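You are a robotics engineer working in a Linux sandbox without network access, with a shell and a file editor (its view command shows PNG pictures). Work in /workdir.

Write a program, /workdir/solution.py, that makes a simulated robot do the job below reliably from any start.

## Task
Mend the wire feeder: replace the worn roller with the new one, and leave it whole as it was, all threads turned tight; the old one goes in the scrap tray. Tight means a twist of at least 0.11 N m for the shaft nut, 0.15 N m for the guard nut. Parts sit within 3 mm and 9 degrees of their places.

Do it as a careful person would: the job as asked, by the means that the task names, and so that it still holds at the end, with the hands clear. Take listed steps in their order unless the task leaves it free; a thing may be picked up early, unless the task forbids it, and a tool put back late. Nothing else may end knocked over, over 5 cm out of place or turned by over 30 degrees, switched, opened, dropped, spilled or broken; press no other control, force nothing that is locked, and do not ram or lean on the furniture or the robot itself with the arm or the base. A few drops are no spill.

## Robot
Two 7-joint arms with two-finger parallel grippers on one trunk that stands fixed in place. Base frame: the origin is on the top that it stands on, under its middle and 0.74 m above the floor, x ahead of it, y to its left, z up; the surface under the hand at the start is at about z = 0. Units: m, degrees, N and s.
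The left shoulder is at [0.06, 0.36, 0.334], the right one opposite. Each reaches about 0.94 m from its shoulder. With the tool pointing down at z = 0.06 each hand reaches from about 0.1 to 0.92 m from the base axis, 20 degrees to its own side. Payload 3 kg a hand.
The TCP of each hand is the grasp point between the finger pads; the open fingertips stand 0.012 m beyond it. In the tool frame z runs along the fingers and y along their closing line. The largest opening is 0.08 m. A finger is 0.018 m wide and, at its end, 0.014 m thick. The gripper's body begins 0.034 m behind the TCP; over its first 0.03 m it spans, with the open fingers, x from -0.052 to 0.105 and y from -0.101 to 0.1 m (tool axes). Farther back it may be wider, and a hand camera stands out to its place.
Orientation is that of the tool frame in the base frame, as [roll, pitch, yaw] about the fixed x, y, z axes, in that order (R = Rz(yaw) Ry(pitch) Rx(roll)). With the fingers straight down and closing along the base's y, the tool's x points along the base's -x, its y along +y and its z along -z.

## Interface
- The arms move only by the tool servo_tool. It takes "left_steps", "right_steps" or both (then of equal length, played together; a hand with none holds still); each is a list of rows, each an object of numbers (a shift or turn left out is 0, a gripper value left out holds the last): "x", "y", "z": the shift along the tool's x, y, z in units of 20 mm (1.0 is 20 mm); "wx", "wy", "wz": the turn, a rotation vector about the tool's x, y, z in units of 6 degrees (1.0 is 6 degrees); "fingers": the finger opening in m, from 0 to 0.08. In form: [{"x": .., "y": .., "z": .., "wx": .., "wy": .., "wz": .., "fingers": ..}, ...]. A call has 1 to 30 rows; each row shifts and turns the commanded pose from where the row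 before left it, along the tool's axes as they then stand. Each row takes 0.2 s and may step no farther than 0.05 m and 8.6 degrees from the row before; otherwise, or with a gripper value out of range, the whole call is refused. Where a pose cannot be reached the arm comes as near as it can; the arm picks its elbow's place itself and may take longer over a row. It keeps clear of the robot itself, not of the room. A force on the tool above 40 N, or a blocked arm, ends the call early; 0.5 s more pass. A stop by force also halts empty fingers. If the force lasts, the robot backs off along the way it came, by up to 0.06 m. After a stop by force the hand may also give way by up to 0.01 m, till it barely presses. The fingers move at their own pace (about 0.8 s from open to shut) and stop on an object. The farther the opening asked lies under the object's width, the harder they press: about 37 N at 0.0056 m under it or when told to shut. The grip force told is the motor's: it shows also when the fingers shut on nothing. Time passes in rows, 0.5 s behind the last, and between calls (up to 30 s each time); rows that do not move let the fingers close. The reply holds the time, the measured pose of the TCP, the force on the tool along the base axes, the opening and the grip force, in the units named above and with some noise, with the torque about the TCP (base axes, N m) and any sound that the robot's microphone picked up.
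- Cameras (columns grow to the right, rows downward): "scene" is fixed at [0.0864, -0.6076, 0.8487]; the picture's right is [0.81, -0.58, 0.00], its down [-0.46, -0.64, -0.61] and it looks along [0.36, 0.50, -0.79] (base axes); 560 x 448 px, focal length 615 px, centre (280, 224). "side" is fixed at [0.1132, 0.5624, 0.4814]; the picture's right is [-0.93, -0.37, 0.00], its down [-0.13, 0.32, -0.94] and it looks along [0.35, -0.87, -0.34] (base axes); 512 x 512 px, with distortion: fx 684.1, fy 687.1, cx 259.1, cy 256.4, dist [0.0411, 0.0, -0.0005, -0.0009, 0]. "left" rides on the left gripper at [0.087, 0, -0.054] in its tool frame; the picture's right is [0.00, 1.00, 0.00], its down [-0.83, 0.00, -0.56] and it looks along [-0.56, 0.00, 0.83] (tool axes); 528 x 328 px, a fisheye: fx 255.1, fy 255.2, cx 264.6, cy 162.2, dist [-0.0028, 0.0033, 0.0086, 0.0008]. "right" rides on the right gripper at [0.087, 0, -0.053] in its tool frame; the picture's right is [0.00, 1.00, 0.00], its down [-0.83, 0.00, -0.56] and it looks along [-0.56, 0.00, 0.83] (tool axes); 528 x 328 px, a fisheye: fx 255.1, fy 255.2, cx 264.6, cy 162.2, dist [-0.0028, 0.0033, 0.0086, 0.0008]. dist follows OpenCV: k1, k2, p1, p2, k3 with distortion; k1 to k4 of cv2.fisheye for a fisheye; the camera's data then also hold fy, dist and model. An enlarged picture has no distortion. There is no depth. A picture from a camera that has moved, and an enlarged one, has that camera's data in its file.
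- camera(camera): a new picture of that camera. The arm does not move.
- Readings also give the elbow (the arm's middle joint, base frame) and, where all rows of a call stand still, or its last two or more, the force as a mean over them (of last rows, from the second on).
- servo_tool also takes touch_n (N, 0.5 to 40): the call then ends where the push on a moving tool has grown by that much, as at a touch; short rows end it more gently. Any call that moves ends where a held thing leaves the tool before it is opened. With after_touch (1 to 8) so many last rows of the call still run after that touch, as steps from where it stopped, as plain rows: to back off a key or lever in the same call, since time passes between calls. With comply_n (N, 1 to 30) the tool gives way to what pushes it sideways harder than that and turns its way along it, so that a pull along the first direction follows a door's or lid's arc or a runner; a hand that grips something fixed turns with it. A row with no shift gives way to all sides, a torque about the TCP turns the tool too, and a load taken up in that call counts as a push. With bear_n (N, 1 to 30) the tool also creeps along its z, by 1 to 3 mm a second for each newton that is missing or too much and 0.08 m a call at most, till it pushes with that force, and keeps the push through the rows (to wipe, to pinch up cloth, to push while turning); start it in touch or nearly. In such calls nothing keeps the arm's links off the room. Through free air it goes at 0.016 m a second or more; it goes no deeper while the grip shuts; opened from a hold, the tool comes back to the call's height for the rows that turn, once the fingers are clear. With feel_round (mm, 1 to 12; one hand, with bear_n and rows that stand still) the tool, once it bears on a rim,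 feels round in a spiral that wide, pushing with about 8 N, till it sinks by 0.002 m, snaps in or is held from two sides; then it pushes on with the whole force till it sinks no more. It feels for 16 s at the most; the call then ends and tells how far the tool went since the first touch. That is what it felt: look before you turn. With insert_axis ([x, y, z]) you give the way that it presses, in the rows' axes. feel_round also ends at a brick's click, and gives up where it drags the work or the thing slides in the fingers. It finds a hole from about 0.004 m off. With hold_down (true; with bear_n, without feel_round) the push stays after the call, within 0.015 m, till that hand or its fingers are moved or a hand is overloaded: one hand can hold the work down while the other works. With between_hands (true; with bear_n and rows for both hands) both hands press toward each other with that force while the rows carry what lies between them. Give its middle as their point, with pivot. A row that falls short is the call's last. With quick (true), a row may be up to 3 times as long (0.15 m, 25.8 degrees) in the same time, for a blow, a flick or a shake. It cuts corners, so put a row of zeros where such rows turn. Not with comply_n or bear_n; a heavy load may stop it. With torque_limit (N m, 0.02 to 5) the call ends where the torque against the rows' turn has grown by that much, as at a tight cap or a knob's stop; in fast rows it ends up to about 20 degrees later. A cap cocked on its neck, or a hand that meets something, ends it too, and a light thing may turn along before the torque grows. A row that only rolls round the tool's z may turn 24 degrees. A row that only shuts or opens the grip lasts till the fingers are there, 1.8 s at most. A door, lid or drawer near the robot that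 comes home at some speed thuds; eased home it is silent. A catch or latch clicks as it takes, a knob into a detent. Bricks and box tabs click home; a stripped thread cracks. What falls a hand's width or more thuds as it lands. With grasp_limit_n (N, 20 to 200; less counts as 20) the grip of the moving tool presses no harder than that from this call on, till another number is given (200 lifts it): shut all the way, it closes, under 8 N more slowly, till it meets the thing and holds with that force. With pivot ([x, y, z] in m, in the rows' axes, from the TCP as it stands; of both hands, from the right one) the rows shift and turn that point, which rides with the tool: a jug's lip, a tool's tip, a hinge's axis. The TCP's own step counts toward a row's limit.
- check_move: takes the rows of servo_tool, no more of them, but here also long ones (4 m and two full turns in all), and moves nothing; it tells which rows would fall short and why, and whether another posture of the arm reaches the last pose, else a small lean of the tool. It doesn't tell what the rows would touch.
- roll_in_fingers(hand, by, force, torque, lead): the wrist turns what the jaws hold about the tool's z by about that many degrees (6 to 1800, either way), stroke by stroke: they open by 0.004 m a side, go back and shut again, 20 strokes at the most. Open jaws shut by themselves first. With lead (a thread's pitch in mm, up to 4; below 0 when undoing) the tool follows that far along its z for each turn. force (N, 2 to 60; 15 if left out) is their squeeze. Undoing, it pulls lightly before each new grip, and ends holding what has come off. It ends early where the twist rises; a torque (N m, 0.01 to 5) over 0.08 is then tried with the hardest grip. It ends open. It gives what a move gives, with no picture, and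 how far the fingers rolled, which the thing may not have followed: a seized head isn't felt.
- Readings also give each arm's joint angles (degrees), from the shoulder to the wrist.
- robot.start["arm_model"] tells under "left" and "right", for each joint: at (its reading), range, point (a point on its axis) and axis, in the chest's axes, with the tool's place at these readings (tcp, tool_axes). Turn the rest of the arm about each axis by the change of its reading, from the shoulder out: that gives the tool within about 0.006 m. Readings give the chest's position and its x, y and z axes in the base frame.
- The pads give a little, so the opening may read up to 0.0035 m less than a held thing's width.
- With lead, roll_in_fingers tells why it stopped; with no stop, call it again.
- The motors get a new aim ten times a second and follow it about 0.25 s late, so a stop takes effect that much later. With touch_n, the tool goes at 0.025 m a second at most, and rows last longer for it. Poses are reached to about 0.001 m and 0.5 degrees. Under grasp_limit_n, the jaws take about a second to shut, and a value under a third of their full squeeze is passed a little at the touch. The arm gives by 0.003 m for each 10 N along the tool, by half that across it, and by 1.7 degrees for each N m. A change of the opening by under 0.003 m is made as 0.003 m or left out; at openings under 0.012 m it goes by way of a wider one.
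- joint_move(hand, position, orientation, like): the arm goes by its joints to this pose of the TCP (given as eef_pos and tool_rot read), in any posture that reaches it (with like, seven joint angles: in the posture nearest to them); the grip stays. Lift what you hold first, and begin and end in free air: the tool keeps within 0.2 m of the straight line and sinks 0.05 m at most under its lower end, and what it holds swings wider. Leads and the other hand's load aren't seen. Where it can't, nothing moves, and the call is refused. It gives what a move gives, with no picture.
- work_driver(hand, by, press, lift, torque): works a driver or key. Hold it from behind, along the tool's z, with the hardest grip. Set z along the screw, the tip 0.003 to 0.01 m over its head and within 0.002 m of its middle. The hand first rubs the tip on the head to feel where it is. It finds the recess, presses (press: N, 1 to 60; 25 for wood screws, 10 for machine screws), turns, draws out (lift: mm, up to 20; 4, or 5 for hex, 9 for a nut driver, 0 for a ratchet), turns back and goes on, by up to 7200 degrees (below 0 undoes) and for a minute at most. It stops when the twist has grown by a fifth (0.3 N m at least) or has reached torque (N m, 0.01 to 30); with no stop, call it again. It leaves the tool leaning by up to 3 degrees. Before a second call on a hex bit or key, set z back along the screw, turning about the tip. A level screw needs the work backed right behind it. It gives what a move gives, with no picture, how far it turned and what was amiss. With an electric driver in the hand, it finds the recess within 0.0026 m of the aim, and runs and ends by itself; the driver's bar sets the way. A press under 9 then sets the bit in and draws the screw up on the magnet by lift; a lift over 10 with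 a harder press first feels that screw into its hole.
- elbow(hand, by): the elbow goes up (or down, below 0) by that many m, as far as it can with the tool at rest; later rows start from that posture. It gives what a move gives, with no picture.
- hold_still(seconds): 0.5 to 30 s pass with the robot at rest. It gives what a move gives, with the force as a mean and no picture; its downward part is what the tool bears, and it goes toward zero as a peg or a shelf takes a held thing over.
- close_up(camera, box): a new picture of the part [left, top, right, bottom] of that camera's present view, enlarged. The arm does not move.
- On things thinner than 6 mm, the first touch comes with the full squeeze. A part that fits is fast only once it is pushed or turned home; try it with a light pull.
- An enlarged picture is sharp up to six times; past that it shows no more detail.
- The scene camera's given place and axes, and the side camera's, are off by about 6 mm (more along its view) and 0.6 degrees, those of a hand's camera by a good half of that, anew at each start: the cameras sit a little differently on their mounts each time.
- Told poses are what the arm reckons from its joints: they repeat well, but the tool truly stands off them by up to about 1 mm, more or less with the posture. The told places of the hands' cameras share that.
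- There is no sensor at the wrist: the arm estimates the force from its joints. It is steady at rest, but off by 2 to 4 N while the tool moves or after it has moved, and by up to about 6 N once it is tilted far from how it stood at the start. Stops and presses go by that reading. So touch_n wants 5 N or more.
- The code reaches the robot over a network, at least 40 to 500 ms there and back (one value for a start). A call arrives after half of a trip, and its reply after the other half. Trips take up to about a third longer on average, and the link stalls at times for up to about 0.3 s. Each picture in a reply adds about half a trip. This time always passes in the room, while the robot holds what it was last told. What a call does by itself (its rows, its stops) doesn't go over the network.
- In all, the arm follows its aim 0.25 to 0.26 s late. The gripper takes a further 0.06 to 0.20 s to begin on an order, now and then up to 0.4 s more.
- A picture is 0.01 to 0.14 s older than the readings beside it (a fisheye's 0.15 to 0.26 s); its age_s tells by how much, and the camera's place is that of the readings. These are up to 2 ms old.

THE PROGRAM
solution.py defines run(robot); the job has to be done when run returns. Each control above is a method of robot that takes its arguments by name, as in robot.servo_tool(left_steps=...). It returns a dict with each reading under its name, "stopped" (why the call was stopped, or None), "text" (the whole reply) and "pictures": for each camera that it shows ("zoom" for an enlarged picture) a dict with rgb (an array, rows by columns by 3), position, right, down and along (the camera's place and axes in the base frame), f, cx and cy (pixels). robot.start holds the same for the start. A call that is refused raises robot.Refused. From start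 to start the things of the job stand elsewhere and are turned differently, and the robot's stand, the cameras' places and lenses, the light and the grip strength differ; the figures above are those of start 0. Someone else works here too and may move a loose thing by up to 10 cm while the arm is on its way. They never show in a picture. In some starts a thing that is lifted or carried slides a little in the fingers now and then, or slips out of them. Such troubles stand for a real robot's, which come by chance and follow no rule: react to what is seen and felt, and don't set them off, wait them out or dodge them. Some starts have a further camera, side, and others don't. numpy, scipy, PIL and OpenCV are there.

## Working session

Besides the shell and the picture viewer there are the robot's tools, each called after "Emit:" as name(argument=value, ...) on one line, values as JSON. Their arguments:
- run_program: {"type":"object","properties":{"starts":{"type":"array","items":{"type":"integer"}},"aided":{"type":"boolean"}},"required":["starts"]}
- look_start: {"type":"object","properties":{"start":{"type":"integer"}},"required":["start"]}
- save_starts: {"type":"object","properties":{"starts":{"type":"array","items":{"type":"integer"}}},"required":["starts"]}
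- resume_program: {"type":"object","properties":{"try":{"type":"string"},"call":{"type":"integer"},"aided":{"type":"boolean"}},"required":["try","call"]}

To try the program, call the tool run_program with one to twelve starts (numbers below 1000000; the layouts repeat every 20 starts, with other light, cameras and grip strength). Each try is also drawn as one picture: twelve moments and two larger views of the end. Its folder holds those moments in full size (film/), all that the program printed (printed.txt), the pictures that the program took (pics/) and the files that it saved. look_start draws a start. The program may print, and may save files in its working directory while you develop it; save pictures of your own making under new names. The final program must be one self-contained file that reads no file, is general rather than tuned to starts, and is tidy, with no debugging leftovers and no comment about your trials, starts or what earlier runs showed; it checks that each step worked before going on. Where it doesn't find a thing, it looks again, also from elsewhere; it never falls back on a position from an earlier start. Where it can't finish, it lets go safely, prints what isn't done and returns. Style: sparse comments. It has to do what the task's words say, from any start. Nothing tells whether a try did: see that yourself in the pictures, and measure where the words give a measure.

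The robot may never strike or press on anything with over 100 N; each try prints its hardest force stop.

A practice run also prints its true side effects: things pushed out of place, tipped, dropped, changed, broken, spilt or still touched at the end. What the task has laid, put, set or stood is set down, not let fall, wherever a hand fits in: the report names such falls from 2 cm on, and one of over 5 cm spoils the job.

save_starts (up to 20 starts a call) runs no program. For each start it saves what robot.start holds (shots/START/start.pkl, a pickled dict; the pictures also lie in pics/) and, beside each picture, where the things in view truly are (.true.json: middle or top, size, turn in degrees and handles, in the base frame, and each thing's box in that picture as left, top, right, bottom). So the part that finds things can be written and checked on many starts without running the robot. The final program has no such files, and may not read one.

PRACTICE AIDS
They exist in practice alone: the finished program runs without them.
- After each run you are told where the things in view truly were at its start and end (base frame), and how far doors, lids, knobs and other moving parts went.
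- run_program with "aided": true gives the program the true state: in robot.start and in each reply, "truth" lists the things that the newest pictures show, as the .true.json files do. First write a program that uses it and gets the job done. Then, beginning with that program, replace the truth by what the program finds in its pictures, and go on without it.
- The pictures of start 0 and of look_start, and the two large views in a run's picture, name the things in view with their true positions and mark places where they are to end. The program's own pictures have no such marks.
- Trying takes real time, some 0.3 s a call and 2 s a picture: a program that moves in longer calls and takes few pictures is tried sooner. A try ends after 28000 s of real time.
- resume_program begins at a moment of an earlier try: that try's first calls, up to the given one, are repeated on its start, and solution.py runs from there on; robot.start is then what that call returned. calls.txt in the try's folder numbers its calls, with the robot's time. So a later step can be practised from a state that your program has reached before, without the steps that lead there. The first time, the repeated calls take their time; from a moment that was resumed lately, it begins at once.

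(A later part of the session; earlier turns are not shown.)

Emit:
run_program(starts=[418,420,421,417,422,423,431,432], aided=true)

```text
start 418: the program ran to its end; ended at 942 s after 583 calls; force stops 0; side effects: none; picture: runs/057_start418/film.png
truly, at the start (base frame, m): new roller middle [0.266, -0.383, 0.008], turned -179.0 degrees; shaft collar middle [0.368, -0.13, 0.069], turned -90.0 degrees; pressure yoke middle [0.395, -0.13, 0.06], turned -90.0 degrees; roller guard middle [0.368, -0.13, 0.106], turned -90.0 degrees; shaft nut middle [0.368, -0.13, 0.082], turned -90.0 degrees; guard nut middle [0.368, -0.178, 0.109], turned -90.0 degrees; worn roller middle [0.368, -0.13, 0.057], turned -90.0 degrees; scrap top [0.248, -0.228, 0.004], turned -90.0 degrees; feeder leaflet middle [0.591, -0.202, 0.133], turned -89.0 degrees; spool nut middle [0.38, 0.0, 0.098], turned -90.0 degrees; wire spool middle [0.38, 0.0, 0.068], turned -90.0 degrees
truly, at the end (base frame, m): new roller middle [0.368, -0.13, 0.057], turned 89.0 degrees; shaft collar middle [0.369, -0.129, 0.069], turned -90.0 degrees; pressure yoke middle [0.395, -0.13, 0.06], turned -90.0 degrees; roller guard middle [0.368, -0.13, 0.106], turned -90.0 degrees; shaft nut middle [0.368, -0.13, 0.082], turned 28.0 degrees; guard nut middle [0.368, -0.178, 0.108], turned -125.0 degrees; worn roller middle [0.247, -0.229, 0.012], turned -167.0 degrees; scrap top [0.248, -0.228, 0.004], turned -90.0 degrees; spoon leaf middle [0.395, 0.332, 0.034], turned -90.0 degrees; petal holder middle [0.475, 0.355, 0.019], turned -90.0 degrees; stem parts board middle [0.375, 0.315, 0.011], turned -90.0 degrees; centre disc middle [0.475, 0.27, 0.014], turned 90.0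 degrees; flower leaflet middle [0.639, 0.495, 0.133], turned -90.0 degrees
The feeder is mended.

start 420: the program ran to its end; ended at 806 s after 501 calls; force stops 2, the hardest at 40 N; side effects: none; picture: runs/057_start420/film.png
truly, at the start (base frame, m): new roller middle [0.288, -0.252, 0.008], turned 86.0 degrees; shaft collar middle [0.368, -0.13, 0.069], turned -90.0 degrees; pressure yoke middle [0.395, -0.13, 0.06], turned -90.0 degrees; roller guard middle [0.368, -0.13, 0.106], turned -90.0 degrees; shaft nut middle [0.368, -0.13, 0.082], turned -90.0 degrees; guard nut middle [0.368, -0.178, 0.109], turned -90.0 degrees; worn roller middle [0.368, -0.13, 0.057], turned -90.0 degrees; scrap top [0.377, -0.346, 0.004], turned -15.0 degrees; spool nut middle [0.38, 0.0, 0.098], turned -90.0 degrees; wire spool middle [0.38, 0.0, 0.068], turned -90.0 degrees; scrap tray middle [0.377, -0.346, 0.015], turned -15.0 degrees; feeder leaflet middle [0.623, -0.209, 0.133], turned -88.0 degrees; centre disc middle [0.475, 0.27, 0.014], turned 90.0 degrees
truly, at the end (base frame, m): new roller middle [0.368, -0.13, 0.057], turned -180.0 degrees; shaft collar middle [0.368, -0.13, 0.069], turned -89.0 degrees; pressure yoke middle [0.395, -0.13, 0.06], turned -90.0 degrees; roller guard middle [0.368, -0.13, 0.106], turned -90.0 degrees; shaft nut middle [0.368, -0.13, 0.082], turned 44.0 degrees; guard nut middle [0.368, -0.178, 0.108], turned -142.0 degrees; worn roller middle [0.376, -0.346, 0.012], turned -61.0 degrees; scrap top [0.377, -0.346, 0.004], turned -15.0 degrees; spoon leaf middle [0.395, 0.332, 0.034], turned -90.0 degrees; spoon leaf middle [0.325, 0.332, 0.034], turned -90.0 degrees; petal holder middle [0.475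, 0.355, 0.019], turned -90.0 degrees; stem sleeve middle [0.265, 0.37, 0.028], turned 90.0 degrees; stem sleeve middle [0.265, 0.315, 0.028], turned 90.0 degrees; stem parts board middle [0.375, 0.315, 0.011], turned -90.0 degrees; centre disc middle [0.475, 0.27, 0.014], turned 90.0 degrees; stem sleeve middle [0.265, 0.26, 0.028], turned 90.0 degrees
The feeder is mended.

start 421: the program ran to its end; ended at 1137 s after 654 calls; force stops 0; side effects: none; picture: runs/057_start421/film.png
truly, at the start (base frame, m): new roller middle [0.208, -0.195, 0.008], turned -112.0 degrees; shaft collar middle [0.318, -0.23, 0.069], turned -90.0 degrees; pressure yoke middle [0.345, -0.23, 0.06], turned -90.0 degrees; roller guard middle [0.318, -0.23, 0.106], turned -90.0 degrees; shaft nut middle [0.318, -0.23, 0.082], turned -90.0 degrees; guard nut middle [0.318, -0.278, 0.109], turned -90.0 degrees; worn roller middle [0.318, -0.23, 0.057], turned -90.0 degrees; scrap top [0.273, -0.419, 0.004], turned -93.0 degrees; feeder leaflet middle [0.58, -0.18, 0.133], turned -94.0 degrees; spool nut middle [0.33, -0.1, 0.098], turned -90.0 degrees; wire spool middle [0.33, -0.1, 0.068], turned -90.0 degrees; scrap tray middle [0.273, -0.419, 0.015], turned -93.0 degrees; centre disc middle [0.425, 0.17, 0.014], turned 90.0 degrees
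truly, at the end (base frame, m): new roller middle [0.318, -0.23, 0.057], turned 180.0 degrees; shaft collar middle [0.318, -0.23, 0.069], turned -101.0 degrees; pressure yoke middle [0.35, -0.237, 0.06], turned -90.0 degrees; roller guard middle [0.318, -0.23, 0.106], turned -90.0 degrees; shaft nut middle [0.318, -0.23, 0.082], turned -97.0 degrees; guard nut middle [0.318, -0.278, 0.108], turned -86.0 degrees; worn roller middle [0.271, -0.418, 0.012], turned -137.0 degrees; scrap top [0.271, -0.417, 0.004], turned -93.0 degrees; flower leaflet middle [0.589, 0.395, 0.133], turned -90.0 degrees; spoon leaf middle [0.345, 0.232, 0.034], turned -90.0 degrees; flower stand middle [0.31, 0.395, 0.095], turned -90.0 degrees; petal holder middle [0.425, 0.255, 0.019], turned -90.0 degrees; scrap tray middle [0.271, -0.417, 0.015], turned -93.0 degrees; spoon leaf middle [0.275, 0.232, 0.034], turned -90.0 degrees; stem sleeve middle [0.215, 0.27, 0.028], turned 90.0 degrees; stem parts board middle [0.325, 0.215, 0.011], turned -90.0 degrees
found worn roller [ -47 -187    4] t0; inj slip yoke z51; found yoke [-101  110    0] t5; inj slip yoke z33; found yoke [-101  111    0] t5; The feeder is mended.

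start 417: the program ran to its end; ended at 881 s after 443 calls; force stops 0; side effects: none; picture: runs/057_start417/film.png
truly, at the start (base frame, m): new roller middle [0.254, -0.222, 0.008], turned -135.0 degrees; shaft collar middle [0.368, -0.13, 0.069], turned -90.0 degrees; pressure yoke middle [0.395, -0.13, 0.06], turned -90.0 degrees; roller guard middle [0.368, -0.13, 0.106], turned -90.0 degrees; shaft nut middle [0.368, -0.13, 0.082], turned -90.0 degrees; guard nut middle [0.368, -0.178, 0.109], turned -90.0 degrees; worn roller middle [0.368, -0.13, 0.057], turned -90.0 degrees; scrap top [0.43, -0.307, 0.004], turned -87.0 degrees; feeder leaflet middle [0.617, -0.05, 0.133], turned -92.0 degrees; spool nut middle [0.38, 0.0, 0.098], turned -90.0 degrees; wire spool middle [0.38, 0.0, 0.068], turned -90.0 degrees
truly, at the end (base frame, m): new roller middle [0.368, -0.13, 0.057], turned -90.0 degrees; shaft collar middle [0.368, -0.13, 0.069], turned -90.0 degrees; pressure yoke middle [0.494, -0.106, 0.015], turned 125.0 degrees; roller guard middle [0.226, -0.027, 0.011], turned -90.0 degrees; shaft nut middle [0.368, -0.13, 0.082], turned 27.0 degrees; guard nut middle [0.226, -0.13, 0.01], turned -93.0 degrees; worn roller middle [0.43, -0.307, 0.012], turned 137.0 degrees; scrap top [0.43, -0.307, 0.004], turned -87.0 degrees; spoon leaf middle [0.395, 0.332, 0.034], turned -90.0 degrees; spoon leaf middle [0.325, 0.332, 0.034], turned -90.0 degrees; petal holder middle [0.475, 0.355, 0.019], turned -90.0 degrees; stem sleeve middle [0.265, 0.37, 0.028], turned 90.0 degrees; stem sleeve middle [0.265, 0.315, 0.028], turned 90.0 degrees; stem parts board middle [0.375, 0.315, 0.011], turned -90.0 degrees; centre disc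 middle [0.475, 0.27, 0.014], turned 90.0 degrees; stem sleeve middle [0.265, 0.26, 0.028], turned 90.0 degrees
inj slip yoke z87; found yoke [29 10 59] t91; inj slip yoke z112; found yoke [121  22   0] t15; Stopped: the yoke is out of reach. Not done: fit the yoke, fit the guard, fit the guard nut.

start 422: the program ran to its end; ended at 1207 s after 603 calls; force stops 0; side effects: none; picture: runs/057_start422/film.png
truly, at the start (base frame, m): new roller middle [0.257, -0.205, 0.008], turned -129.0 degrees; shaft collar middle [0.368, -0.23, 0.069], turned -90.0 degrees; pressure yoke middle [0.395, -0.23, 0.06], turned -90.0 degrees; roller guard middle [0.368, -0.23, 0.106], turned -90.0 degrees; shaft nut middle [0.368, -0.23, 0.082], turned -90.0 degrees; guard nut middle [0.368, -0.278, 0.109], turned -90.0 degrees; worn roller middle [0.368, -0.23, 0.057], turned -90.0 degrees; scrap top [0.247, -0.44, 0.004], turned 167.0 degrees; feeder leaflet middle [0.603, -0.194, 0.133], turned -91.0 degrees; spool nut middle [0.38, -0.1, 0.098], turned -90.0 degrees; wire spool middle [0.38, -0.1, 0.068], turned -90.0 degrees; centre disc middle [0.475, 0.17, 0.014], turned 90.0 degrees; scrap tray middle [0.247, -0.44, 0.015], turned 167.0 degrees; petal holder middle [0.475, 0.255, 0.019], turned -90.0 degrees; stem parts board middle [0.375, 0.215, 0.011], turned -90.0 degrees; spoon leaf middle [0.395, 0.232, 0.034], turned -90.0 degrees
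truly, at the end (base frame, m): new roller middle [0.368, -0.23, 0.057], turned -179.0 degrees; shaft collar middle [0.369, -0.23, 0.069], turned -146.0 degrees; pressure yoke middle [0.395, -0.23, 0.06], turned -90.0 degrees; roller guard middle [0.368, -0.23, 0.106], turned -90.0 degrees; shaft nut middle [0.368, -0.23, 0.082], turned 164.0 degrees; guard nut middle [0.368, -0.278, 0.108], turned -111.0 degrees; worn roller middle [0.262, -0.46, 0.012], turned -57.0 degrees; scrap top [0.247, -0.44, 0.004], turned 167.0 degrees; flower leaflet middle [0.639, 0.395, 0.133], turned -90.0 degrees; flower stand middle [0.36, 0.395, 0.095], turned -90.0 degrees; spoon petal middle [0.373, 0.54, 0.049], turned 0.0 degrees; spoon leaf middle [0.395, 0.232, 0.034], turned -90.0 degrees; scrap tray middle [0.247, -0.44, 0.015], turned 167.0 degrees; spoon leaf middle [0.325, 0.232, 0.034], turned -90.0 degrees; petal holder middle [0.475, 0.255, 0.019], turned -90.0 degrees; stem sleeve middle [0.265, 0.27, 0.028], turned 90.0 degrees
found worn roller [-105 -228    4] t0; found collar [-71 210   0] t0; The feeder is mended.

start 423: the program ran to its end; ended at 1145 s after 600 calls; force stops 0; side effects: none; picture: runs/057_start423/film.png
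truly, at the start (base frame, m): new roller middle [0.383, -0.279, 0.008], turned -130.0 degrees; shaft collar middle [0.368, -0.13, 0.069], turned -90.0 degrees; pressure yoke middle [0.395, -0.13, 0.06], turned -90.0 degrees; roller guard middle [0.368, -0.13, 0.106], turned -90.0 degrees; shaft nut middle [0.368, -0.13, 0.082], turned -90.0 degrees; guard nut middle [0.368, -0.178, 0.109], turned -90.0 degrees; worn roller middle [0.368, -0.13, 0.057], turned -90.0 degrees; scrap top [0.235, -0.213, 0.004], turned 22.0 degrees; spool nut middle [0.38, 0.0, 0.098], turned -90.0 degrees; wire spool middle [0.38, 0.0, 0.068], turned -90.0 degrees; feeder leaflet middle [0.628, -0.114, 0.133], turned -91.0 degrees; scrap tray middle [0.235, -0.213, 0.015], turned 22.0 degrees
truly, at the end (base frame, m): new roller middle [0.368, -0.13, 0.057], turned -89.0 degrees; shaft collar middle [0.368, -0.13, 0.069], turned -79.0 degrees; pressure yoke middle [0.395, -0.13, 0.06], turned -90.0 degrees; roller guard middle [0.368, -0.13, 0.106], turned -90.0 degrees; shaft nut middle [0.368, -0.13, 0.082], turned 46.0 degrees; guard nut middle [0.368, -0.178, 0.108], turned -146.0 degrees; worn roller middle [0.234, -0.211, 0.012], turned -111.0 degrees; scrap top [0.235, -0.213, 0.004], turned 22.0 degrees; spoon leaf middle [0.395, 0.332, 0.034], turned -90.0 degrees; spoon leaf middle [0.325, 0.332, 0.034], turned -90.0 degrees; petal holder middle [0.475, 0.355, 0.019], turned -90.0 degrees; stem sleeve middle [0.265, 0.37, 0.028], turned 90.0 degrees; stem sleeve middle [0.265, 0.315, 0.028], turned 90.0 degrees; stem parts board middle [0.375, 0.315, 0.011], turned -90.0 degrees; centre disc middle [0.475, 0.27, 0.014], turned 90.0 degrees; stem sleeve middle [0.265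, 0.26, 0.028], turned 90.0 degrees
inj slip yoke z99; found yoke [28  0 57] t8; inj slip yoke z62; found yoke [-68   0   0] t2; found yoke [-65   0   0] t7; The feeder is mended.

start 431: the program ran to its end; ended at 1149 s after 679 calls; force stops 0; side effects: none; picture: runs/057_start431/film.png
truly, at the start (base frame, m): new roller middle [0.212, -0.236, 0.008], turned -175.0 degrees; shaft collar middle [0.318, -0.18, 0.069], turned -90.0 degrees; pressure yoke middle [0.345, -0.18, 0.06], turned -90.0 degrees; roller guard middle [0.318, -0.18, 0.106], turned -90.0 degrees; shaft nut middle [0.318, -0.18, 0.082], turned -90.0 degrees; guard nut middle [0.318, -0.228, 0.109], turned -90.0 degrees; worn roller middle [0.318, -0.18, 0.057], turned -90.0 degrees; scrap top [0.278, -0.36, 0.004], turned 91.0 degrees; feeder leaflet middle [0.548, -0.065, 0.133], turned -84.0 degrees; spool nut middle [0.33, -0.05, 0.098], turned -90.0 degrees; wire spool middle [0.33, -0.05, 0.068], turned -90.0 degrees; scrap tray middle [0.278, -0.36, 0.015], turned 91.0 degrees
truly, at the end (base frame, m): new roller middle [0.318, -0.18, 0.057], turned 91.0 degrees; shaft collar middle [0.318, -0.18, 0.069], turned -79.0 degrees; pressure yoke middle [0.345, -0.18, 0.06], turned -90.0 degrees; roller guard middle [0.318, -0.179, 0.106], turned -90.0 degrees; shaft nut middle [0.318, -0.18, 0.082], turned -108.0 degrees; guard nut middle [0.318, -0.228, 0.108], turned 146.0 degrees; worn roller middle [0.278, -0.36, 0.012], turned -148.0 degrees; scrap top [0.278, -0.36, 0.004], turned 91.0 degrees; flower leaflet middle [0.589, 0.445, 0.133], turned -90.0 degrees; spoon leaf middle [0.345, 0.282, 0.034], turned -90.0 degrees; petal holder middle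 [0.425, 0.305, 0.019], turned -90.0 degrees; spoon leaf middle [0.275, 0.282, 0.034], turned -90.0 degrees; flower stand middle [0.31, 0.445, 0.095], turned -90.0 degrees; centre disc middle [0.425, 0.22, 0.014], turned 90.0 degrees; stem parts board middle [0.325, 0.265, 0.011], turned -90.0 degrees; spoon petal middle [0.413, 0.59, 0.049], turned 0.0 degrees
found worn roller [ -39 -180    4] t0; inj slip yoke z38; found yoke [-178   52   33] t176; inj slip yoke z183; found yoke [-180   53   30] t179; found yoke [-163   91    1] t58; found yoke [-211   89    2] t60; The feeder is mended.

start 432: the program ran to its end; ended at 1199 s after 667 calls; force stops 0; side effects: none; picture: runs/057_start432/film.png
truly, at the start (base frame, m): new roller middle [0.435, -0.098, 0.008], turned -123.0 degrees; shaft collar middle [0.318, -0.13, 0.069], turned -90.0 degrees; pressure yoke middle [0.345, -0.13, 0.06], turned -90.0 degrees; roller guard middle [0.318, -0.13, 0.106], turned -90.0 degrees; shaft nut middle [0.318, -0.13, 0.082], turned -90.0 degrees; guard nut middle [0.318, -0.178, 0.109], turned -90.0 degrees; worn roller middle [0.318, -0.13, 0.057], turned -90.0 degrees; scrap top [0.35, -0.344, 0.004], turned -93.0 degrees; feeder leaflet middle [0.588, -0.113, 0.133], turned -89.0 degrees; scrap tray middle [0.35, -0.344, 0.015], turned -93.0 degrees; spool nut middle [0.33, 0.0, 0.098], turned -90.0 degrees; wire spool middle [0.33, 0.0, 0.068], turned -90.0 degrees
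truly, at the end (base frame, m): new roller middle [0.318, -0.13, 0.057], turned 180.0 degrees; shaft collar middle [0.319, -0.13, 0.069], turned -88.0 degrees; pressure yoke middle [0.345, -0.13, 0.06], turned -90.0 degrees; roller guard middle [0.318, -0.13, 0.106], turned -90.0 degrees; shaft nut middle [0.318, -0.13, 0.082], turned -91.0 degrees; guard nut middle [0.318, -0.178, 0.108], turned 136.0 degrees; worn roller middle [0.35, -0.344, 0.012], turned 134.0 degrees; scrap top [0.35, -0.344, 0.004], turned -93.0 degrees; spoon leaf middle [0.345, 0.332, 0.034], turned -90.0 degrees; petal holder middle [0.425, 0.355, 0.019], turned -90.0 degrees; flower leaflet middle [0.589, 0.495, 0.133], turned -90.0 degrees; spoon leaf middle [0.275, 0.332, 0.034], turned -90.0 degrees; centre disc middle [0.425, 0.27, 0.014], turned 90.0 degrees; stem parts board middle [0.325, 0.315, 0.011], turned -90.0 degrees; stem sleeve middle [0.215, 0.37, 0.028], turned 90.0 degrees; stem sleeve middle [0.215, 0.315, 0.028], turned 90.0 degrees
inj slip yoke z31; found yoke [-89  -4   0] t54; inj slip yoke z54; found yoke [-14 275  32] t175; found yoke [122 290  30] t176; found yoke [136 290   2] t60; The feeder is mended.
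```

```bash
cd /workdir; cp -r dev /tmp/dev_bak4; ls dev dev/t; wc -l dev/*.py dev/* 2>/dev/null | head -30; cat dev/mk.sh
```

```text
dev:
a_head.py
b_view.py
c_find.py
d_part.py
e_arm.py
ed.py
f_room.py
g_job.py
kin.py
lg.sh
lib.py
lm.py
mk.sh
mont.py
old
t
x_drops.py
x_rest.py
x_stress.py
x_t.py
x_yoke.py
y_drop.py
z_dbg.py

dev/t:
a.txt
b.txt
carry.py
cases.py
chg.py
common.py
gmap.py
lay.py
lean.py
loc.py
loc2.py
loc3.py
neg.py
rooms.pkl
rooms.py
spots.py
v1.py
v2.py
v3.py
v4.py
v5.py
v6.py
v7.py
yk.py
    132 dev/a_head.py
     90 dev/b_view.py
    222 dev/c_find.py
    108 dev/d_part.py
    216 dev/e_arm.py
     15 dev/ed.py
    121 dev/f_room.py
    743 dev/g_job.py
     53 dev/kin.py
     92 dev/lib.py
     13 dev/lm.py
     14 dev/mont.py
     35 dev/x_drops.py
     23 dev/x_rest.py
     33 dev/x_stress.py
     20 dev/x_t.py
     15 dev/x_yoke.py
     30 dev/y_drop.py
     96 dev/z_dbg.py
    132 dev/a_head.py
     90 dev/b_view.py
    222 dev/c_find.py
    108 dev/d_part.py
    216 dev/e_arm.py
     15 dev/ed.py
    121 dev/f_room.py
    743 dev/g_job.py
     53 dev/kin.py
      2 dev/lg.sh
     92 dev/lib.py
cd /workdir/dev; cat a_head.py b_view.py c_find.py d_part.py e_arm.py f_room.py g_job.py > ../solution.py
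for k in "$@"; do cat $k.py >> ../solution.py; done
python3 -m pyflakes ../solution.py 2>/dev/null | grep -v redefin; python3 -m py_compile ../solution.py
```

```bash
cd /workdir; cat dev/g_job*
```

```text
class Job:
    def __init__(self, robot):
        self.parts = make_parts()
        self.guard_nut, self.guard, self.yoke, self.shaft_nut, self.collar, self.worn, self.new = self.parts
        self.new.state = 'lost'
        self.room = Room(self.parts)
        self.left, self.right = Arm(robot, 'left', self.room), Arm(robot, 'right', self.room)
        self.first_views = self.first_shift = None
        self.fitted, self.tried = [], []

    def use(self, arm):
        """Clears the way for one arm, and gives its hand room to turn."""
        other = self.left if arm is self.right else self.right
        other.stand_by()
        if self.room.table is not None and not arm.load and apart(arm.p, other.base) < 0.27:
            arm.hover(self.room.on_feeder((*CASE[0], arm.p[2])), arm.aim_R)
        return arm

    # Looking

    def overviews(self, arm, shift):
        views = []
        for p, yaw in OVERVIEWS:
            arm.rise(0.3)
            arm.hover(np.add(p, shift), facing(yaw), fingers=0.08)
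            views.append(arm.look())
        return views

    def balance(self, arm, views):
        """Takes the table's colour as the camera's white."""
        samples = [view.sample(grid((0.25, -0.1), 0.2, 0.005, 0)) for view in views]
        table = np.median(np.concatenate([rgb[seen] for rgb, seen in samples]), axis=0)
        arm.white = table if arm.white is None else table * arm.white
        for view in views:
            view.rgb /= table

    def survey(self):
        arm, room = self.use(self.left), self.room
        for shift in SHIFTS:
            views = self.overviews(arm, shift)
            self.balance(arm, views)
            score, room.shaft, room.yaw = find_feeder(views)
            if score < 0.25 or not (self.measure_feeder() or self.measure_feeder()):
                continue
            for view in views:
                view.mount(arm.fix)
            score, room.tray, room.tray_yaw = find_tray(views, WORK, 0.35)
            if score > 0.5:
                break
        else:
            raise Stuck('the feeder and the tray were not both found')
        for part in self.parts[:-1]:
            self.seated(part)
        room.chart(table_map(views))
        self.first_views, self.first_shift = views, shift
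        self.search(self.new)

    def measure_feeder(self):
        arm, room = self.left, self.room
        deck, views = room.on_feeder((*PLATE[0], DECK)), []
        for yaw in (-180, -90, 0):
            R = facing(room.yaw + yaw, 10)
            arm.hover(deck - R @ (EYE + 0.225 * GAZE), R)
            views.append(arm.look(deck, 0.09))
        fit, shaft, yaw, fix = fit_deck(views, room.shaft, room.yaw, arm.fix)
        if fit > 0.4:
            room.shaft, room.yaw, arm.fix = shaft, yaw, fix
        return fit > 0.62

    def seated(self, part):
        part.state, part.p, part.R = 'seated', self.room.on_feeder(part.seat), turn('z', self.room.yaw)

    def inspect(self, arm, part, near, span):
        """Looks for a part that stands within span of a place; notes where it is if it's there."""
        near = at(near, self.room.floor(near))
        view = arm.look(near + UP * part.height / 2, span + part.reach + 0.006)
        yaw = heading(part.R)
        turns = [turn('z', yaw + a) for a in range(-90, 90, 6)] if part.plan else [np.eye(3)]
        score, p, R = match_outline(view, part, near, span, turns, 0.0006)
        if score < 0.42:
            return False
        turns = [turn('z', a) @ R for a in range(-4, 5)] if part.plan else [R]
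        score, p, R = match_outline(view, part, p, 0.002, turns, 0.0002)
        if part is self.new:
            score, top, yaw = match_square(view, p + UP * part.height, 0.005)
            p, R = at(top, p[2]), turn('z', yaw)
        if score > 0.55:
            part.lay(p, R)
        return score > 0.55

    def look_round(self, arm, p, radius):
        """Three pictures of a place, from sides as far apart as can be had."""
        room, options, views = self.room, [], []
        prisms = room.prisms(None)
        inward = [at(q - p, 0) / max(apart(q, p), 0.001) for q in (arm.base, room.shaft)]
        for yaw in range(-180, 180, 30):
            R = facing(yaw)
            shifts = [0.04 * R[:, 0], 0 * UP] + [k * way for way in inward for k in (0.06, 0.12)]
            for cost, shift in zip((0, 0.3, 1, 2, 1.1, 2.1), shifts):
                for z in (max(TRAVEL, p[2] + 0.13), 0.24):
                    tcp = at(p, z) + shift
                    eye = tcp + R @ EYE
                    ahead = R.T @ (p - eye) / np.linalg.norm(p - eye)
                    if ahead @ GAZE < 0.8 or ahead[0] < -0.72 or room.gap(tcp + hand_shape(0.08) @ R.T, prisms) < 0.01:
                        continue
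                    sight = p + np.linspace(0.05, 0.5, 14)[:, None] * (eye - p)
                    blocked = room.off_feeder(p) > 0 and room.gap(sight, prisms[:len(FITTINGS)]) < 0.004
                    strain = abs(arm.wrist_for(tcp, R) - arm.wrist_middle)
                    if strain < 150 and 0.24 < apart(tcp, arm.base) < 0.79:
                        options.append((cost + 10 * z + 4 * blocked + strain / 300, eye, tcp, R))
        while options and len(views) < 3:
            options.sort(key=lambda o: o[0] + sum(5 * ramp(apart(o[1], view.p), 0.17, 0.0) for view in views))
            _, _, tcp, R = options.pop(0)
            if arm.reaches((at(tcp, max(tcp[2], arm.p[2])), R)) and arm.hover(tcp, R, fingers=0.08):
                views.append(arm.look(p, radius))
        return views

    def locate(self, part, near, span):
        """How well the part is seen within span of a place, lying any way round (above 0: surely), and its pose."""
        room = self.room
        near = at(near, room.floor(near) + 0.015)
        views = self.look_round(self.use(self.left), near, span + part.radius + 0.016)
        if len(views) < 2:
            return -1.0, None, None
        score, p, R = fit_pose(views, part, near, span, lambda points: room.relief(points, part, -0.0015))
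        solid = max(part.opaque, key=np.ptp)
        inside = p + (0.7 * solid + 0.3 * solid.mean(0)) @ R.T
        hue = blend(views, inside[None], grey if part.plan or part is self.new else part.tone).mean()
        return score - np.interp(part.radius, (0.008, 0.012, 0.035), (0.62, 0.55, 0.46)) - 0.5 * (hue < 0.35), p, R

    def classify(self, part):
        """Notes it where a part that was found sits on its pin or stands on the table."""
        room, p, tilt = self.room, part.p, tilt_of(part.R)
        middle, seat = p + part.R[:, 2] * part.height / 2, room.on_feeder(part.seat)
        raised = middle[2] - part.height / 2 - seat[2]
        aligned = not part.plan or abs(wrap(heading(part.R) - room.yaw, part.period)) < 6
        if apart(middle, seat) < 0.003 and aligned and tilt < 12 and -0.003 < raised < 0.003 + THREAD * bool(part.tight):
            self.seated(part)
            part.p[2] += np.clip(raised, 0, THREAD * bool(part.tight))
        elif part is not self.yoke and tilt < 14 and middle[2] - part.height / 2 < room.floor(p) + 0.003 < DECK:
            part.lay(at(middle, room.floor(p)), turn('z', heading(part.R)))

    def lookalikes(self, part, views):
        """Places on the table where the views show something of the part's colour and shape."""
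        room = self.room
        turns = [turn('z', a) for a in range(0, 180, 30)] if part.plan else [np.eye(3)]
        free = (room.table > 0) & (room.relief(MAP, part, 0.003) < 0.005)
        found = []
        for view in views * 2:
            allowed = lambda points: on_map(free, points) & ~room.hides(view.p, points)
            score, p, _ = match_outline(view, part, at(WORK, 0), 0.42, turns, 0.0015, allowed)
            free &= apart(MAP, p) > 0.02
            found.append((score, p))
        return [p for score, p in sorted(found, key=lambda f: -f[0]) if score > 0.25][:4]

    def newcomers(self, part, views):
        """Places where the views show something that wasn't there at first."""
        room = self.room
        known = (room.relief(MAP, part, 0.008) > 0.01) & (room.off_feeder(MAP) > 0.008)
        deck = slab(MAP, room.on_feeder(PLATE[0]), np.add(PLATE[1], 0.015), room.yaw) < 0
        change = change_map(self.first_views, views) * np.where(known, 0.3, 1) * ~deck * (room.unknown < 0.03)
        for _ in range(4):
            p = MAP[np.unravel_index(change.argmax(), change.shape)]
            if change.max() > 0.03:
                yield p
            change[apart(MAP, p) < 0.025 + part.radius / 2] = 0

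    def places(self, part):
        """Where to look for a lost part, and how far round, the likeliest place first."""
        room, arm, last = self.room, self.left, part.p
        span, deck = 0.018 + part.radius / 3, (room.on_feeder(PLATE[0]), 0.07)
        if last is None:
            yield from ((p, span) for p in self.lookalikes(part, self.first_views))
        else:
            fell_on_feeder = room.off_feeder(last) < 0.01
            yield deck if fell_on_feeder else (last, span + 0.01)
            yield from ((p, span) for p in self.newcomers(part, self.overviews(arm, self.first_shift)))
            yield (last, span + 0.01) if fell_on_feeder else deck
        for shift in SHIFTS[1:]:
            yield from ((p, span) for p in self.lookalikes(part, self.overviews(arm, shift)))

    def search(self, part):
        """Finds a lost part; failing a sure sighting, a fair one near its last place is left to the jaws to prove."""
        part.state, best = 'lost', (-0.13, None, None)
        for near, span in self.places(part):
            score, p, R = self.locate(part, near, span)
            if score > 0:
                break
            if p is not None and part.p is not None:
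                score -= 0.5 * apart(p, part.p)
            best = max(best, (score, p, R), key=lambda sighting: sighting[0])
        else:
            _, p, R = best
        if p is None:
            raise Stuck(f'the {part.name} was not found')
        if part is self.guard and R[:, 0] @ part.R[:, 0] < 0:
            R = R @ turn('z', 180)
        part.lay(p, R)
        self.classify(part)

    def still_there(self, arm, part):
        view = arm.look(part.middle(), part.reach + 0.012)
        if part is self.yoke:
            return np.mean(view.misses(part, part.p[None], part.R[None]) < 0.002) > 0.65
        if part is self.new:
            score, p, _ = match_square(view, part.p + UP * part.height, 0.008)
        else:
            score, p, _ = match_outline(view, part, part.p, 0.008, [part.R], 0.0004)
        return score > 0.4 and apart(p, part.p) < 0.003

    # Taking and setting down

    def hardship(self, arm, p, R, opening, prisms):
        wrist, strain = apart(p - 0.2 * R[:, 2], arm.base), abs(arm.wrist_for(p, R) - arm.wrist_middle)
        if strain > 158 or not 0.22 < wrist < 0.82:
            return np.inf
        hand = p + hand_shape(opening) @ R.T
        gap = self.room.gap(hand, prisms)
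        crowded = min(apart(hand, other.base).min() for other in (self.left, self.right))
        repeats = sum(np.linalg.norm(p - q) < 0.008 and angle(R, S) < 14 for q, S in self.tried)
        return (np.inf if gap < 0.001 else max(0.0, 0.008 - gap) * 500) + ramp(strain, 120, 160) + 3 * (
            ramp(wrist, 0.77, 0.8) + ramp(wrist, 0.32, 0.27) + 2 * ramp(crowded, 0.17, 0.12) + repeats)

    def choose(self, arm, options, skip, limit=50):
        """The best of the (cost, place, turn, opening) options that is clear of the room and in reach."""
        prisms, failed = self.room.prisms(skip), []
        queue = sorted((option[0], k, False) for k, option in enumerate(options))
        while queue and queue[0][0] < np.inf and len(failed) < limit:
            cost, k, weighed = heapq.heappop(queue)
            p, R, opening = options[k][1:4]
            if not weighed:
                heapq.heappush(queue, (cost + self.hardship(arm, p, R, opening, prisms), k, True))
            elif not any(np.trace(R.T @ S) > 2.975 and apart(p, q) < 0.015 for q, S in failed):
                corners = [*arm.detour(arm.p, p), p]
                high = max(arm.aim_p[2], self.room.headroom(arm.p, *corners))
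                if arm.reaches((at(arm.aim_p, high), arm.aim_R), *((at(q, high), R) for q in corners), (p, R)):
                    return options[k][1:]
                failed.append((p, R))
        return None

    def fits_seat(self, part, twist):
        """Whether a part held like this goes on with the hand's usual turn over the feeder."""
        R = facing(-90) @ twist
        return R[2, 2] > 0.997 and abs(wrap(heading(R), part.period)) < 3

    def grasps(self, part):
        """Grips across the part's axis; those that leave it least askew when it's set down cost least."""
        stands, options = part.stands(), []
        for a in part.sides or range(-180, 180, 6 if stands else 15):
            for pitch in range(-24, 49, 6) if stands or part is self.guard else range(-180, 180, 6):
                R = part.R @ facing(a, pitch)
                lean = 180 - tilt_of(R)
                if lean > 50 or abs(R[2, 1]) > 0.7:
                    continue
                p = part.middle() - PINCH * R[:, 2]
                p[2] += np.clip(self.room.floor(p) + 0.0017 - (p + hand_shape(part.width) @ R.T)[:, 2].min(), 0, 0.011)
                upright = wrap(pitch, 180) if len(part.solids) == 1 else pitch
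                cost = lean / 12 + abs(wrap(heading(R) - self.room.yaw - part.hand_yaw)) / 180 + 4 * abs(R[2, 1])
                cost += 4 * bool(part.sides and a != part.hand_yaw)
                if stands:
                    cost += 6 * (not self.fits_seat(part, R.T @ part.R))
                elif part is self.yoke:
                    askew = abs(wrap(45 + (pitch if a == part.hand_yaw else -pitch)) - 45 - YOKE_SLANT)
                    cost += askew / 3 + 5 * (askew > 18)
                else:
                    cost += abs(upright - np.clip(upright, *LEANS)) / 4 + abs(upright) / 30
                options += [(cost, p, R, min(part.width + 0.014, 0.08)), (cost + 1, p, R, part.width + 0.007)]
                if not stands and lean < 25:
                    options += [(cost + 3, p + at(R[:, 0], 0) * k, R, part.width + 0.007) for k in (-0.005, 0.005)]
        return options

    def drags(self, part):
        """Ways to draw a part into the open, with the shut fingertips on its top."""
        room, moves, options = self.room, [], []
        points, prisms = part.p + part.wires[0, ::3] @ part.R.T, room.prisms(part)
        centre, low, high = points.mean(0), points[:, 2].min(), points[:, 2].max()
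        top = at(points[points[:, 2] > high - 0.002].mean(0), high)
        around = grid(centre, 0.21, 0.0015, 0)
        heights = room.relief(around, part, -0.001)
        under = lambda q: on_map(heights, q, around[0, 0], 0.0015)
        grips = sorted((grip for grip in self.grasps(part) if tilt_of(grip[2]) > 160), key=lambda grip: grip[0])
        hands = [p + hand_shape(opening) @ R.T for _, p, R, opening in grips[:24]]
< truncated lines 285-419 >
...   ease = [[min(12, *(self.hardship(self.left, spot, facing(yaw, lean), 0.08, prisms) + (42 - lean) / 3 for lean in (42, 32)))
                 for spot in spots] for yaw in range(0, 360, 30)] + 30 * np.maximum(0.175 - spots[:, 0], 0) + 5 * apart(spots, arm.p)
        for pitch, k in product((-35, -25, -12, 0, 16, 32, 48), range(12)):
            R = facing(30 * k, pitch)
            turned = R @ part.twist
            side = np.cross(UP, turned[:, 1])
            tilt = np.degrees(np.arctan2(turned[:, 2] @ side, turned[2, 2]))
            cost = min(abs(tilt - part.recline), 60) / 20 + 20 * (ramp(tilt, -15, -30) + ramp(tilt, 105, 120))
            behind = (side @ R[:, 0] > 0) != (-135 < tilt < -27)
            z = self.resting(part, spots[0], R)[2]
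            options += [(cost + abs(pitch) / 30 + e, at(spot, z), R, 0.08) for e, spot in zip(ease[k - 6 * behind], spots)]
        return self.put_down(arm, part, options)

    def turn_aside(self, arm, R):
        """Makes a wide turn with the load beside the feeder rather than over it, and clear of the other arm."""
        places = [self.room.on_feeder((GATE - 0.025, y)) for y in np.arange(0, 0.14, 0.01)]
        p = next((p for p in places if apart(p, self.right.base) > 0.28), places[-1])
        return angle(arm.R, R) < 70 or arm.carry(p, arm.aim_R) and arm.carry(p, R)

    def prop_up(self, arm, part):
        """Stands a part that would topple with its heavy side against the feeder's case; tells whether it did."""
        room, options = self.room, []
        R = turn('z', room.yaw + 180) @ part.twist.T
        for y in np.arange(-0.042, 0.08, 0.006):
            spot = room.on_feeder((WALL - part.plan[0] - 0.004, y))
            space = room.clearance(spot + part.points @ (R @ part.twist).T, part).min()
            if space > 0.006:
                options.append((200 * max(0.035 - space, 0) + 10 * abs(y), self.resting(part, spot, R), R, 0.08))
        plan = tilt_of(R) > 150 and self.choose(arm, options, part)
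        return plan and self.turn_aside(arm, R) and self.set_down(arm, part, plan, turn('z', room.yaw) @ [0.008, 0, 0])

    def take(self, part):
        """Gets a loose part into the left hand, with the right one's help where it lies out of reach."""
        for _ in range(8):
            try:
                if part.state != 'loose' or self.pick(self.left, part):
                    return
            except OutOfReach:
                if self.pick(self.right, part):
                    self.park(self.right, part, self.left)
        raise Stuck(f'the {part.name} could not be picked up')

    def stand_up(self, part):
        for _ in range(6):
            if part.state != 'loose' or part.stands():
                return
            self.take(part)
            if part.state == 'held':
                self.park(self.left, part)
        raise Stuck(f'the {part.name} could not be stood up')

    def find_tray_again(self, arm):
        room = self.room
        self.use(arm)
        way = at(room.tray - arm.base, 0)
        p = at(arm.base, 0.28) + way * np.clip(np.linalg.norm(way), 0.36, 0.7) / np.linalg.norm(way)
        for yaw in (0, 90, -90):
            arm.hover(p, facing(arm.bearing(p) + 180 * (np.linalg.norm(way) > 0.7 or np.linalg.norm(way) < 0.36) + yaw))
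            score, tray, tray_yaw = find_tray([arm.look()], room.tray, 0.13)
            if score > 0.6:
                room.tray, room.tray_yaw = tray, tray_yaw
                return
        raise Stuck('the tray was not found')

    def put_in_tray(self, arm, part):
        room = self.room
        level, bearing = pitch_of(part.twist.T), arm.bearing(room.tray)
        options = []
        for shift in ((0, 0), (0.018, 0), (-0.018, 0), (0.018, 0.012), (-0.018, 0.012), (0.018, -0.012), (-0.018, -0.012)):
            spot = room.tray + turn('z', room.tray_yaw) @ [*shift, 0]
            for tilt in (0, 12, -12, 22, -22, 32, -32):
                lean = turn('z', bearing) @ turn('y', tilt) @ turn('z', -bearing)
                for yaw in range(0, 360, 15):
                    R = lean @ facing(room.tray_yaw + yaw, level)
                    options.append((abs(tilt) / 12 + 50 * np.hypot(*shift), self.resting(part, spot, R), R, part.width + 0.008))
        plan = self.choose(arm, options, part)
        if plan is None:
            raise OutOfReach('the tray is out of reach')
        return self.set_down(arm, part, plan)

    def scrap(self, arm, part):
        for _ in range(8):
            if part.state == 'held' or self.pick(arm, part):
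                placed = self.put_in_tray(arm, part)
                if placed and part.stands() and not self.inspect(arm, part, part.p, 0.012):
                    self.search(part)
                self.find_tray_again(arm)
                if placed and self.room.off_tray(part.p) < -0.012:
                    part.state = 'scrapped'
                    return
        raise Stuck(f'the {part.name} does not stay in the tray')

    # Work on the feeder

    def seat_pose(self, part, yaw=None):
        yaw = self.room.yaw + part.hand_yaw if yaw is None else yaw
        return self.room.on_feeder(part.seat) + UP * (part.waist + PINCH), facing(yaw)

    def reach_for(self, arm, part, yaw=None):
        p, R = self.seat_pose(part, yaw)
        p[2] += part.p[2] - part.seat[2]
        if not arm.hover(p, R, fingers=min(part.width + 0.012, 0.08)):
            raise Stuck(f'the {part.name} is out of reach')
        arm.go(at(p, part.p[2] + part.height + 0.024), R, step=0.02)
        return not arm.creep(p[2], step=0.005, touch=8)

    def lift_off(self, arm, part):
        for _ in range(3):
            if self.reach_for(arm, part) and self.close_on(arm, part):
                self.draw_up(arm, part)
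                return
            arm.grip(part.width + 0.014)
        raise Stuck(f'the {part.name} could not be taken off')

    def draw_up(self, arm, part):
        """Lifts the held part off its pin, a little to the side where it catches. One that jams is pressed back down."""
        arm.sync()
        foot, low = arm.p + 1.8 * self.leeway(part), arm.p[2] - 0.012
        clear = part.tip + 0.004 + part.lift(arm.R @ part.twist) - (arm.R @ part.offset)[2]
        for shift in (0, 0.001, -0.0007, 0.002, -0.0015, 0):
            arm.go(foot + turn('z', self.room.yaw) @ [shift, 0, 0], touch_n=20)
            if not arm.creep(max(clear, arm.p[2] + 0.004), touch=12):
                return
            foot[2] = max(foot[2], arm.p[2] - 0.003)
        self.tried.append((arm.p, arm.R))
        arm.creep(low, touch=10)
        arm.grip(part.width + 0.008)
        part.state = 'lost'
        if apart(part.middle(), self.room.on_feeder(part.seat)) < 0.006:
            self.height_of(arm, part)
        raise Slipped(part)

    def leeway(self, part):
        """The yoke passes close by the shaft nut, so it's kept to its pins' far side."""
        return turn('z', self.room.yaw) @ [0.001 * (part is self.yoke), 0, 0]

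    def unscrew(self, arm, nut):
        if not self.reach_for(arm, nut, arm.easy_yaw(nut.p) - STROKE / 2):
            raise Stuck(f'the {nut.name} could not be gripped')
        p = arm.aim_p.copy()
        for _ in range(16):
            if not self.close_on(arm, nut):
                raise Stuck(f'the {nut.name} could not be gripped')
            z = arm.p[2]
            arm.wind(STROKE / 2, -PULL)
            if arm.p[2] > z + 0.7 * PULL and arm.force[2] > -4:
                self.draw_up(arm, nut)
                return
            nut.state, nut.p[2] = 'seated', min(nut.p[2] + STROKE / 360 * LEAD, nut.seat[2] + THREAD)
            arm.grip(nut.width + 0.01)
            arm.go(at(p, nut.p[2] + nut.waist + PINCH), touch_n=20)
            arm.wind(-STROKE / 2)
        raise Stuck(f'the {nut.name} does not come off')

    def slide_on(self, arm, part):
        """Lowers the held part over its pin, down to its seat or to the start of its thread."""
        rest = at(self.room.on_feeder(part.seat), part.seat[2] + THREAD * bool(part.tight))
        R = turn('z', self.room.yaw) @ part.twist.T if part is self.yoke else self.seat_pose(part)[1]
        goal = rest - R @ part.offset
        if not (self.choose(arm, [(0, goal, R, 0.078)], part) if part is self.yoke else self.fits_seat(part, part.twist)):
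            return False
        start = goal + UP * (part.tip - rest[2] + 0.008) + self.leeway(part)
        if part is self.yoke:
            self.turn_aside(arm, R)
        if not arm.carry(start, R):
            return False
        for shift in (0, 0.003, -0.003):
            aside = R[:, 0] * [shift, shift, 0]
            arm.go(start + aside + UP * 0.004, R, step=0.015)
            if part is self.yoke and not arm.creep(start[2] - 0.011):
                arm.go(arm.aim_p - self.leeway(part), touch_n=10)
            for _ in range(3):
                arm.creep(goal[2] - 0.004)
                if arm.p[2] < goal[2] + 0.0016:
                    return True
                arm.servo([{'z': 0.0}] * 5, bear_n=8, feel_round=2 if part is self.yoke else 3, insert_axis=(-R[2]).tolist())
                arm.sync()
                # The part may have slid down in the fingers, so the hand stops a little early.
                if 'two sides' in (arm.stopped or '') and arm.p[2] < goal[2] + 0.007:
                    return True
            arm.go(at(arm.aim_p, start[2]), step=0.005)
        return False

    def twist_of(self, arm, idle):
        """Drags the shut jaws round the knurl of a nut that is home; gives the peak torque over the idle one."""
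        torques = []
        for _ in range(24):
            arm.roll(5)
            torques.append(arm.torque[2])
        ripple = np.mean(np.array(torques) * np.exp(1j * np.radians(60 * np.arange(24))))
        return np.mean(torques) - idle + 2 * abs(ripple)

    def screw_down(self, arm, nut):
        home, idle = self.seat_pose(nut)[0], []
        p = at(arm.aim_p, home[2] + THREAD)
        arm.wind(-STROKE / 2, 0.0015)
        for stroke in range(16):
            idle.append(arm.torque[2])
            arm.grip(nut.width + 0.01)
            p[2] = max(p[2] - STROKE / 360 * LEAD, home[2])
            arm.go(p, touch_n=20)
            arm.wind(STROKE / 2)
            if not self.close_on(arm, nut):
                nut.state = 'lost'
                raise Slipped(nut)
            if stroke * STROKE >= 360 * THREAD / LEAD and self.twist_of(arm, np.mean(idle[:8])) > nut.tight + 0.02:
                return
            arm.wind(-STROKE / 2, 0.001)
        raise Stuck(f'the {nut.name} does not get tight')

    def height_of(self, arm, part):
        """How far over its seat the part's foot is, by a touch on its top."""
        p, R = self.seat_pose(part)
        z = part.seat[2] + part.height + 0.012
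        arm.rise(0.14)
        arm.go(at(p, max(arm.aim_p[2], 0.14)), R, fingers=0.01 if part.tip > z - 0.012 else 0.0)
        if not arm.creep(z + 0.01, step=0.005, touch=8):
            arm.creep(z - 0.005)
        height = arm.p[2] - z
        arm.rise()
        return height

    def persist(self, step, part):
        """Does a step, and goes on with it from where the part lands if it slips."""
        for _ in range(8):
            try:
                if part.state == 'lost':
                    self.search(part)
                if part is not self.yoke:
                    self.stand_up(part)
                return step(part)
            except Slipped:
                continue
        raise Stuck(f'the {part.name} keeps slipping')

    def remove(self, part):
        arm = self.use(self.left)
        for _ in range(5):
            if part.state == 'seated' and part is not self.yoke:
                (self.unscrew if part.tight else self.lift_off)(arm, part)
            elif part.state != 'held' and self.room.off_feeder(part.middle()) < 0:
                self.pick(arm, part)
            else:
                break
        else:
            raise Stuck(f'the {part.name} could not be taken off')
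        if part is self.worn:
            try:
                self.scrap(arm, part)
            except OutOfReach:
                if arm.load:
                    self.park(arm, part, self.right)
        elif arm.load:
            self.park(arm, part)

    def fit(self, part):
        for _ in range(8):
            arm = self.use(self.left)
            if part is not self.yoke:
                self.stand_up(part)
            self.take(part)
            if part.state == 'seated':
                if not (self.reach_for(arm, part) and self.close_on(arm, part)):
                    self.search(part)
                    continue
                arm.creep(arm.p[2] - 0.004, touch=10)
            elif not self.slide_on(arm, part):
                self.park(arm, part)
                continue
            self.seated(part)
            if part.tight:
                self.screw_down(arm, part)
            arm.grip(part.width + 0.01)
            self.seated(part)
            if abs(self.height_of(arm, part)) < 0.002:
                return
            self.search(part)
        raise Stuck(f'the {part.name} does not go on')

    def finish_scrapping(self, part):
        if part.state != 'scrapped':
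            self.scrap(self.right, part)

    def work(self):
        self.survey()
        for part in self.parts[:-1]:
            self.persist(self.remove, part)
        for part in (self.new, *self.parts[4::-1]):
            self.persist(self.fit, part)
            self.fitted.append(part)
        self.persist(self.finish_scrapping, self.worn)

    def let_go(self, arm):
        """Leaves a held part on its pin if it's there, else on the table, and takes the hand clear."""
        part = arm.load
        with suppress(Stuck, Slipped):
            foot = arm.p + arm.R @ part.offset if part else None
            if part and (foot[2] > part.tip or apart(foot, self.room.on_feeder(part.seat)) > 0.005):
                self.park(self.use(arm), part)
        with suppress(Slipped):
            if arm.load and arm.p[2] > TRAVEL:
                arm.hover(self.room.on_feeder(PLATE[0]), arm.aim_R)
            if arm.load:
                arm.creep(PINCH + 0.008, step=0.004)
        arm.grip(arm.width + 0.012)
        arm.stand_by()

    def undone(self):
        steps = [f'fit the {part.name}' for part in (self.new, *self.parts[4::-1]) if part not in self.fitted]
        return steps + ['put the worn roller in the tray'] * (self.worn.state != 'scrapped')


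def run(robot):
    job = Job(robot)
    try:
        job.work()
    except (Stuck, robot.Refused) as trouble:
        print(f'Stopped: {trouble}. Not done: {", ".join(job.undone())}.')
        for arm in sorted((job.left, job.right), key=lambda arm: arm.p[2]):
            with suppress(robot.Refused):
                job.let_go(arm)
    else:
        job.left.stand_by()
        job.right.stand_by()
        print('The feeder is mended.')
```

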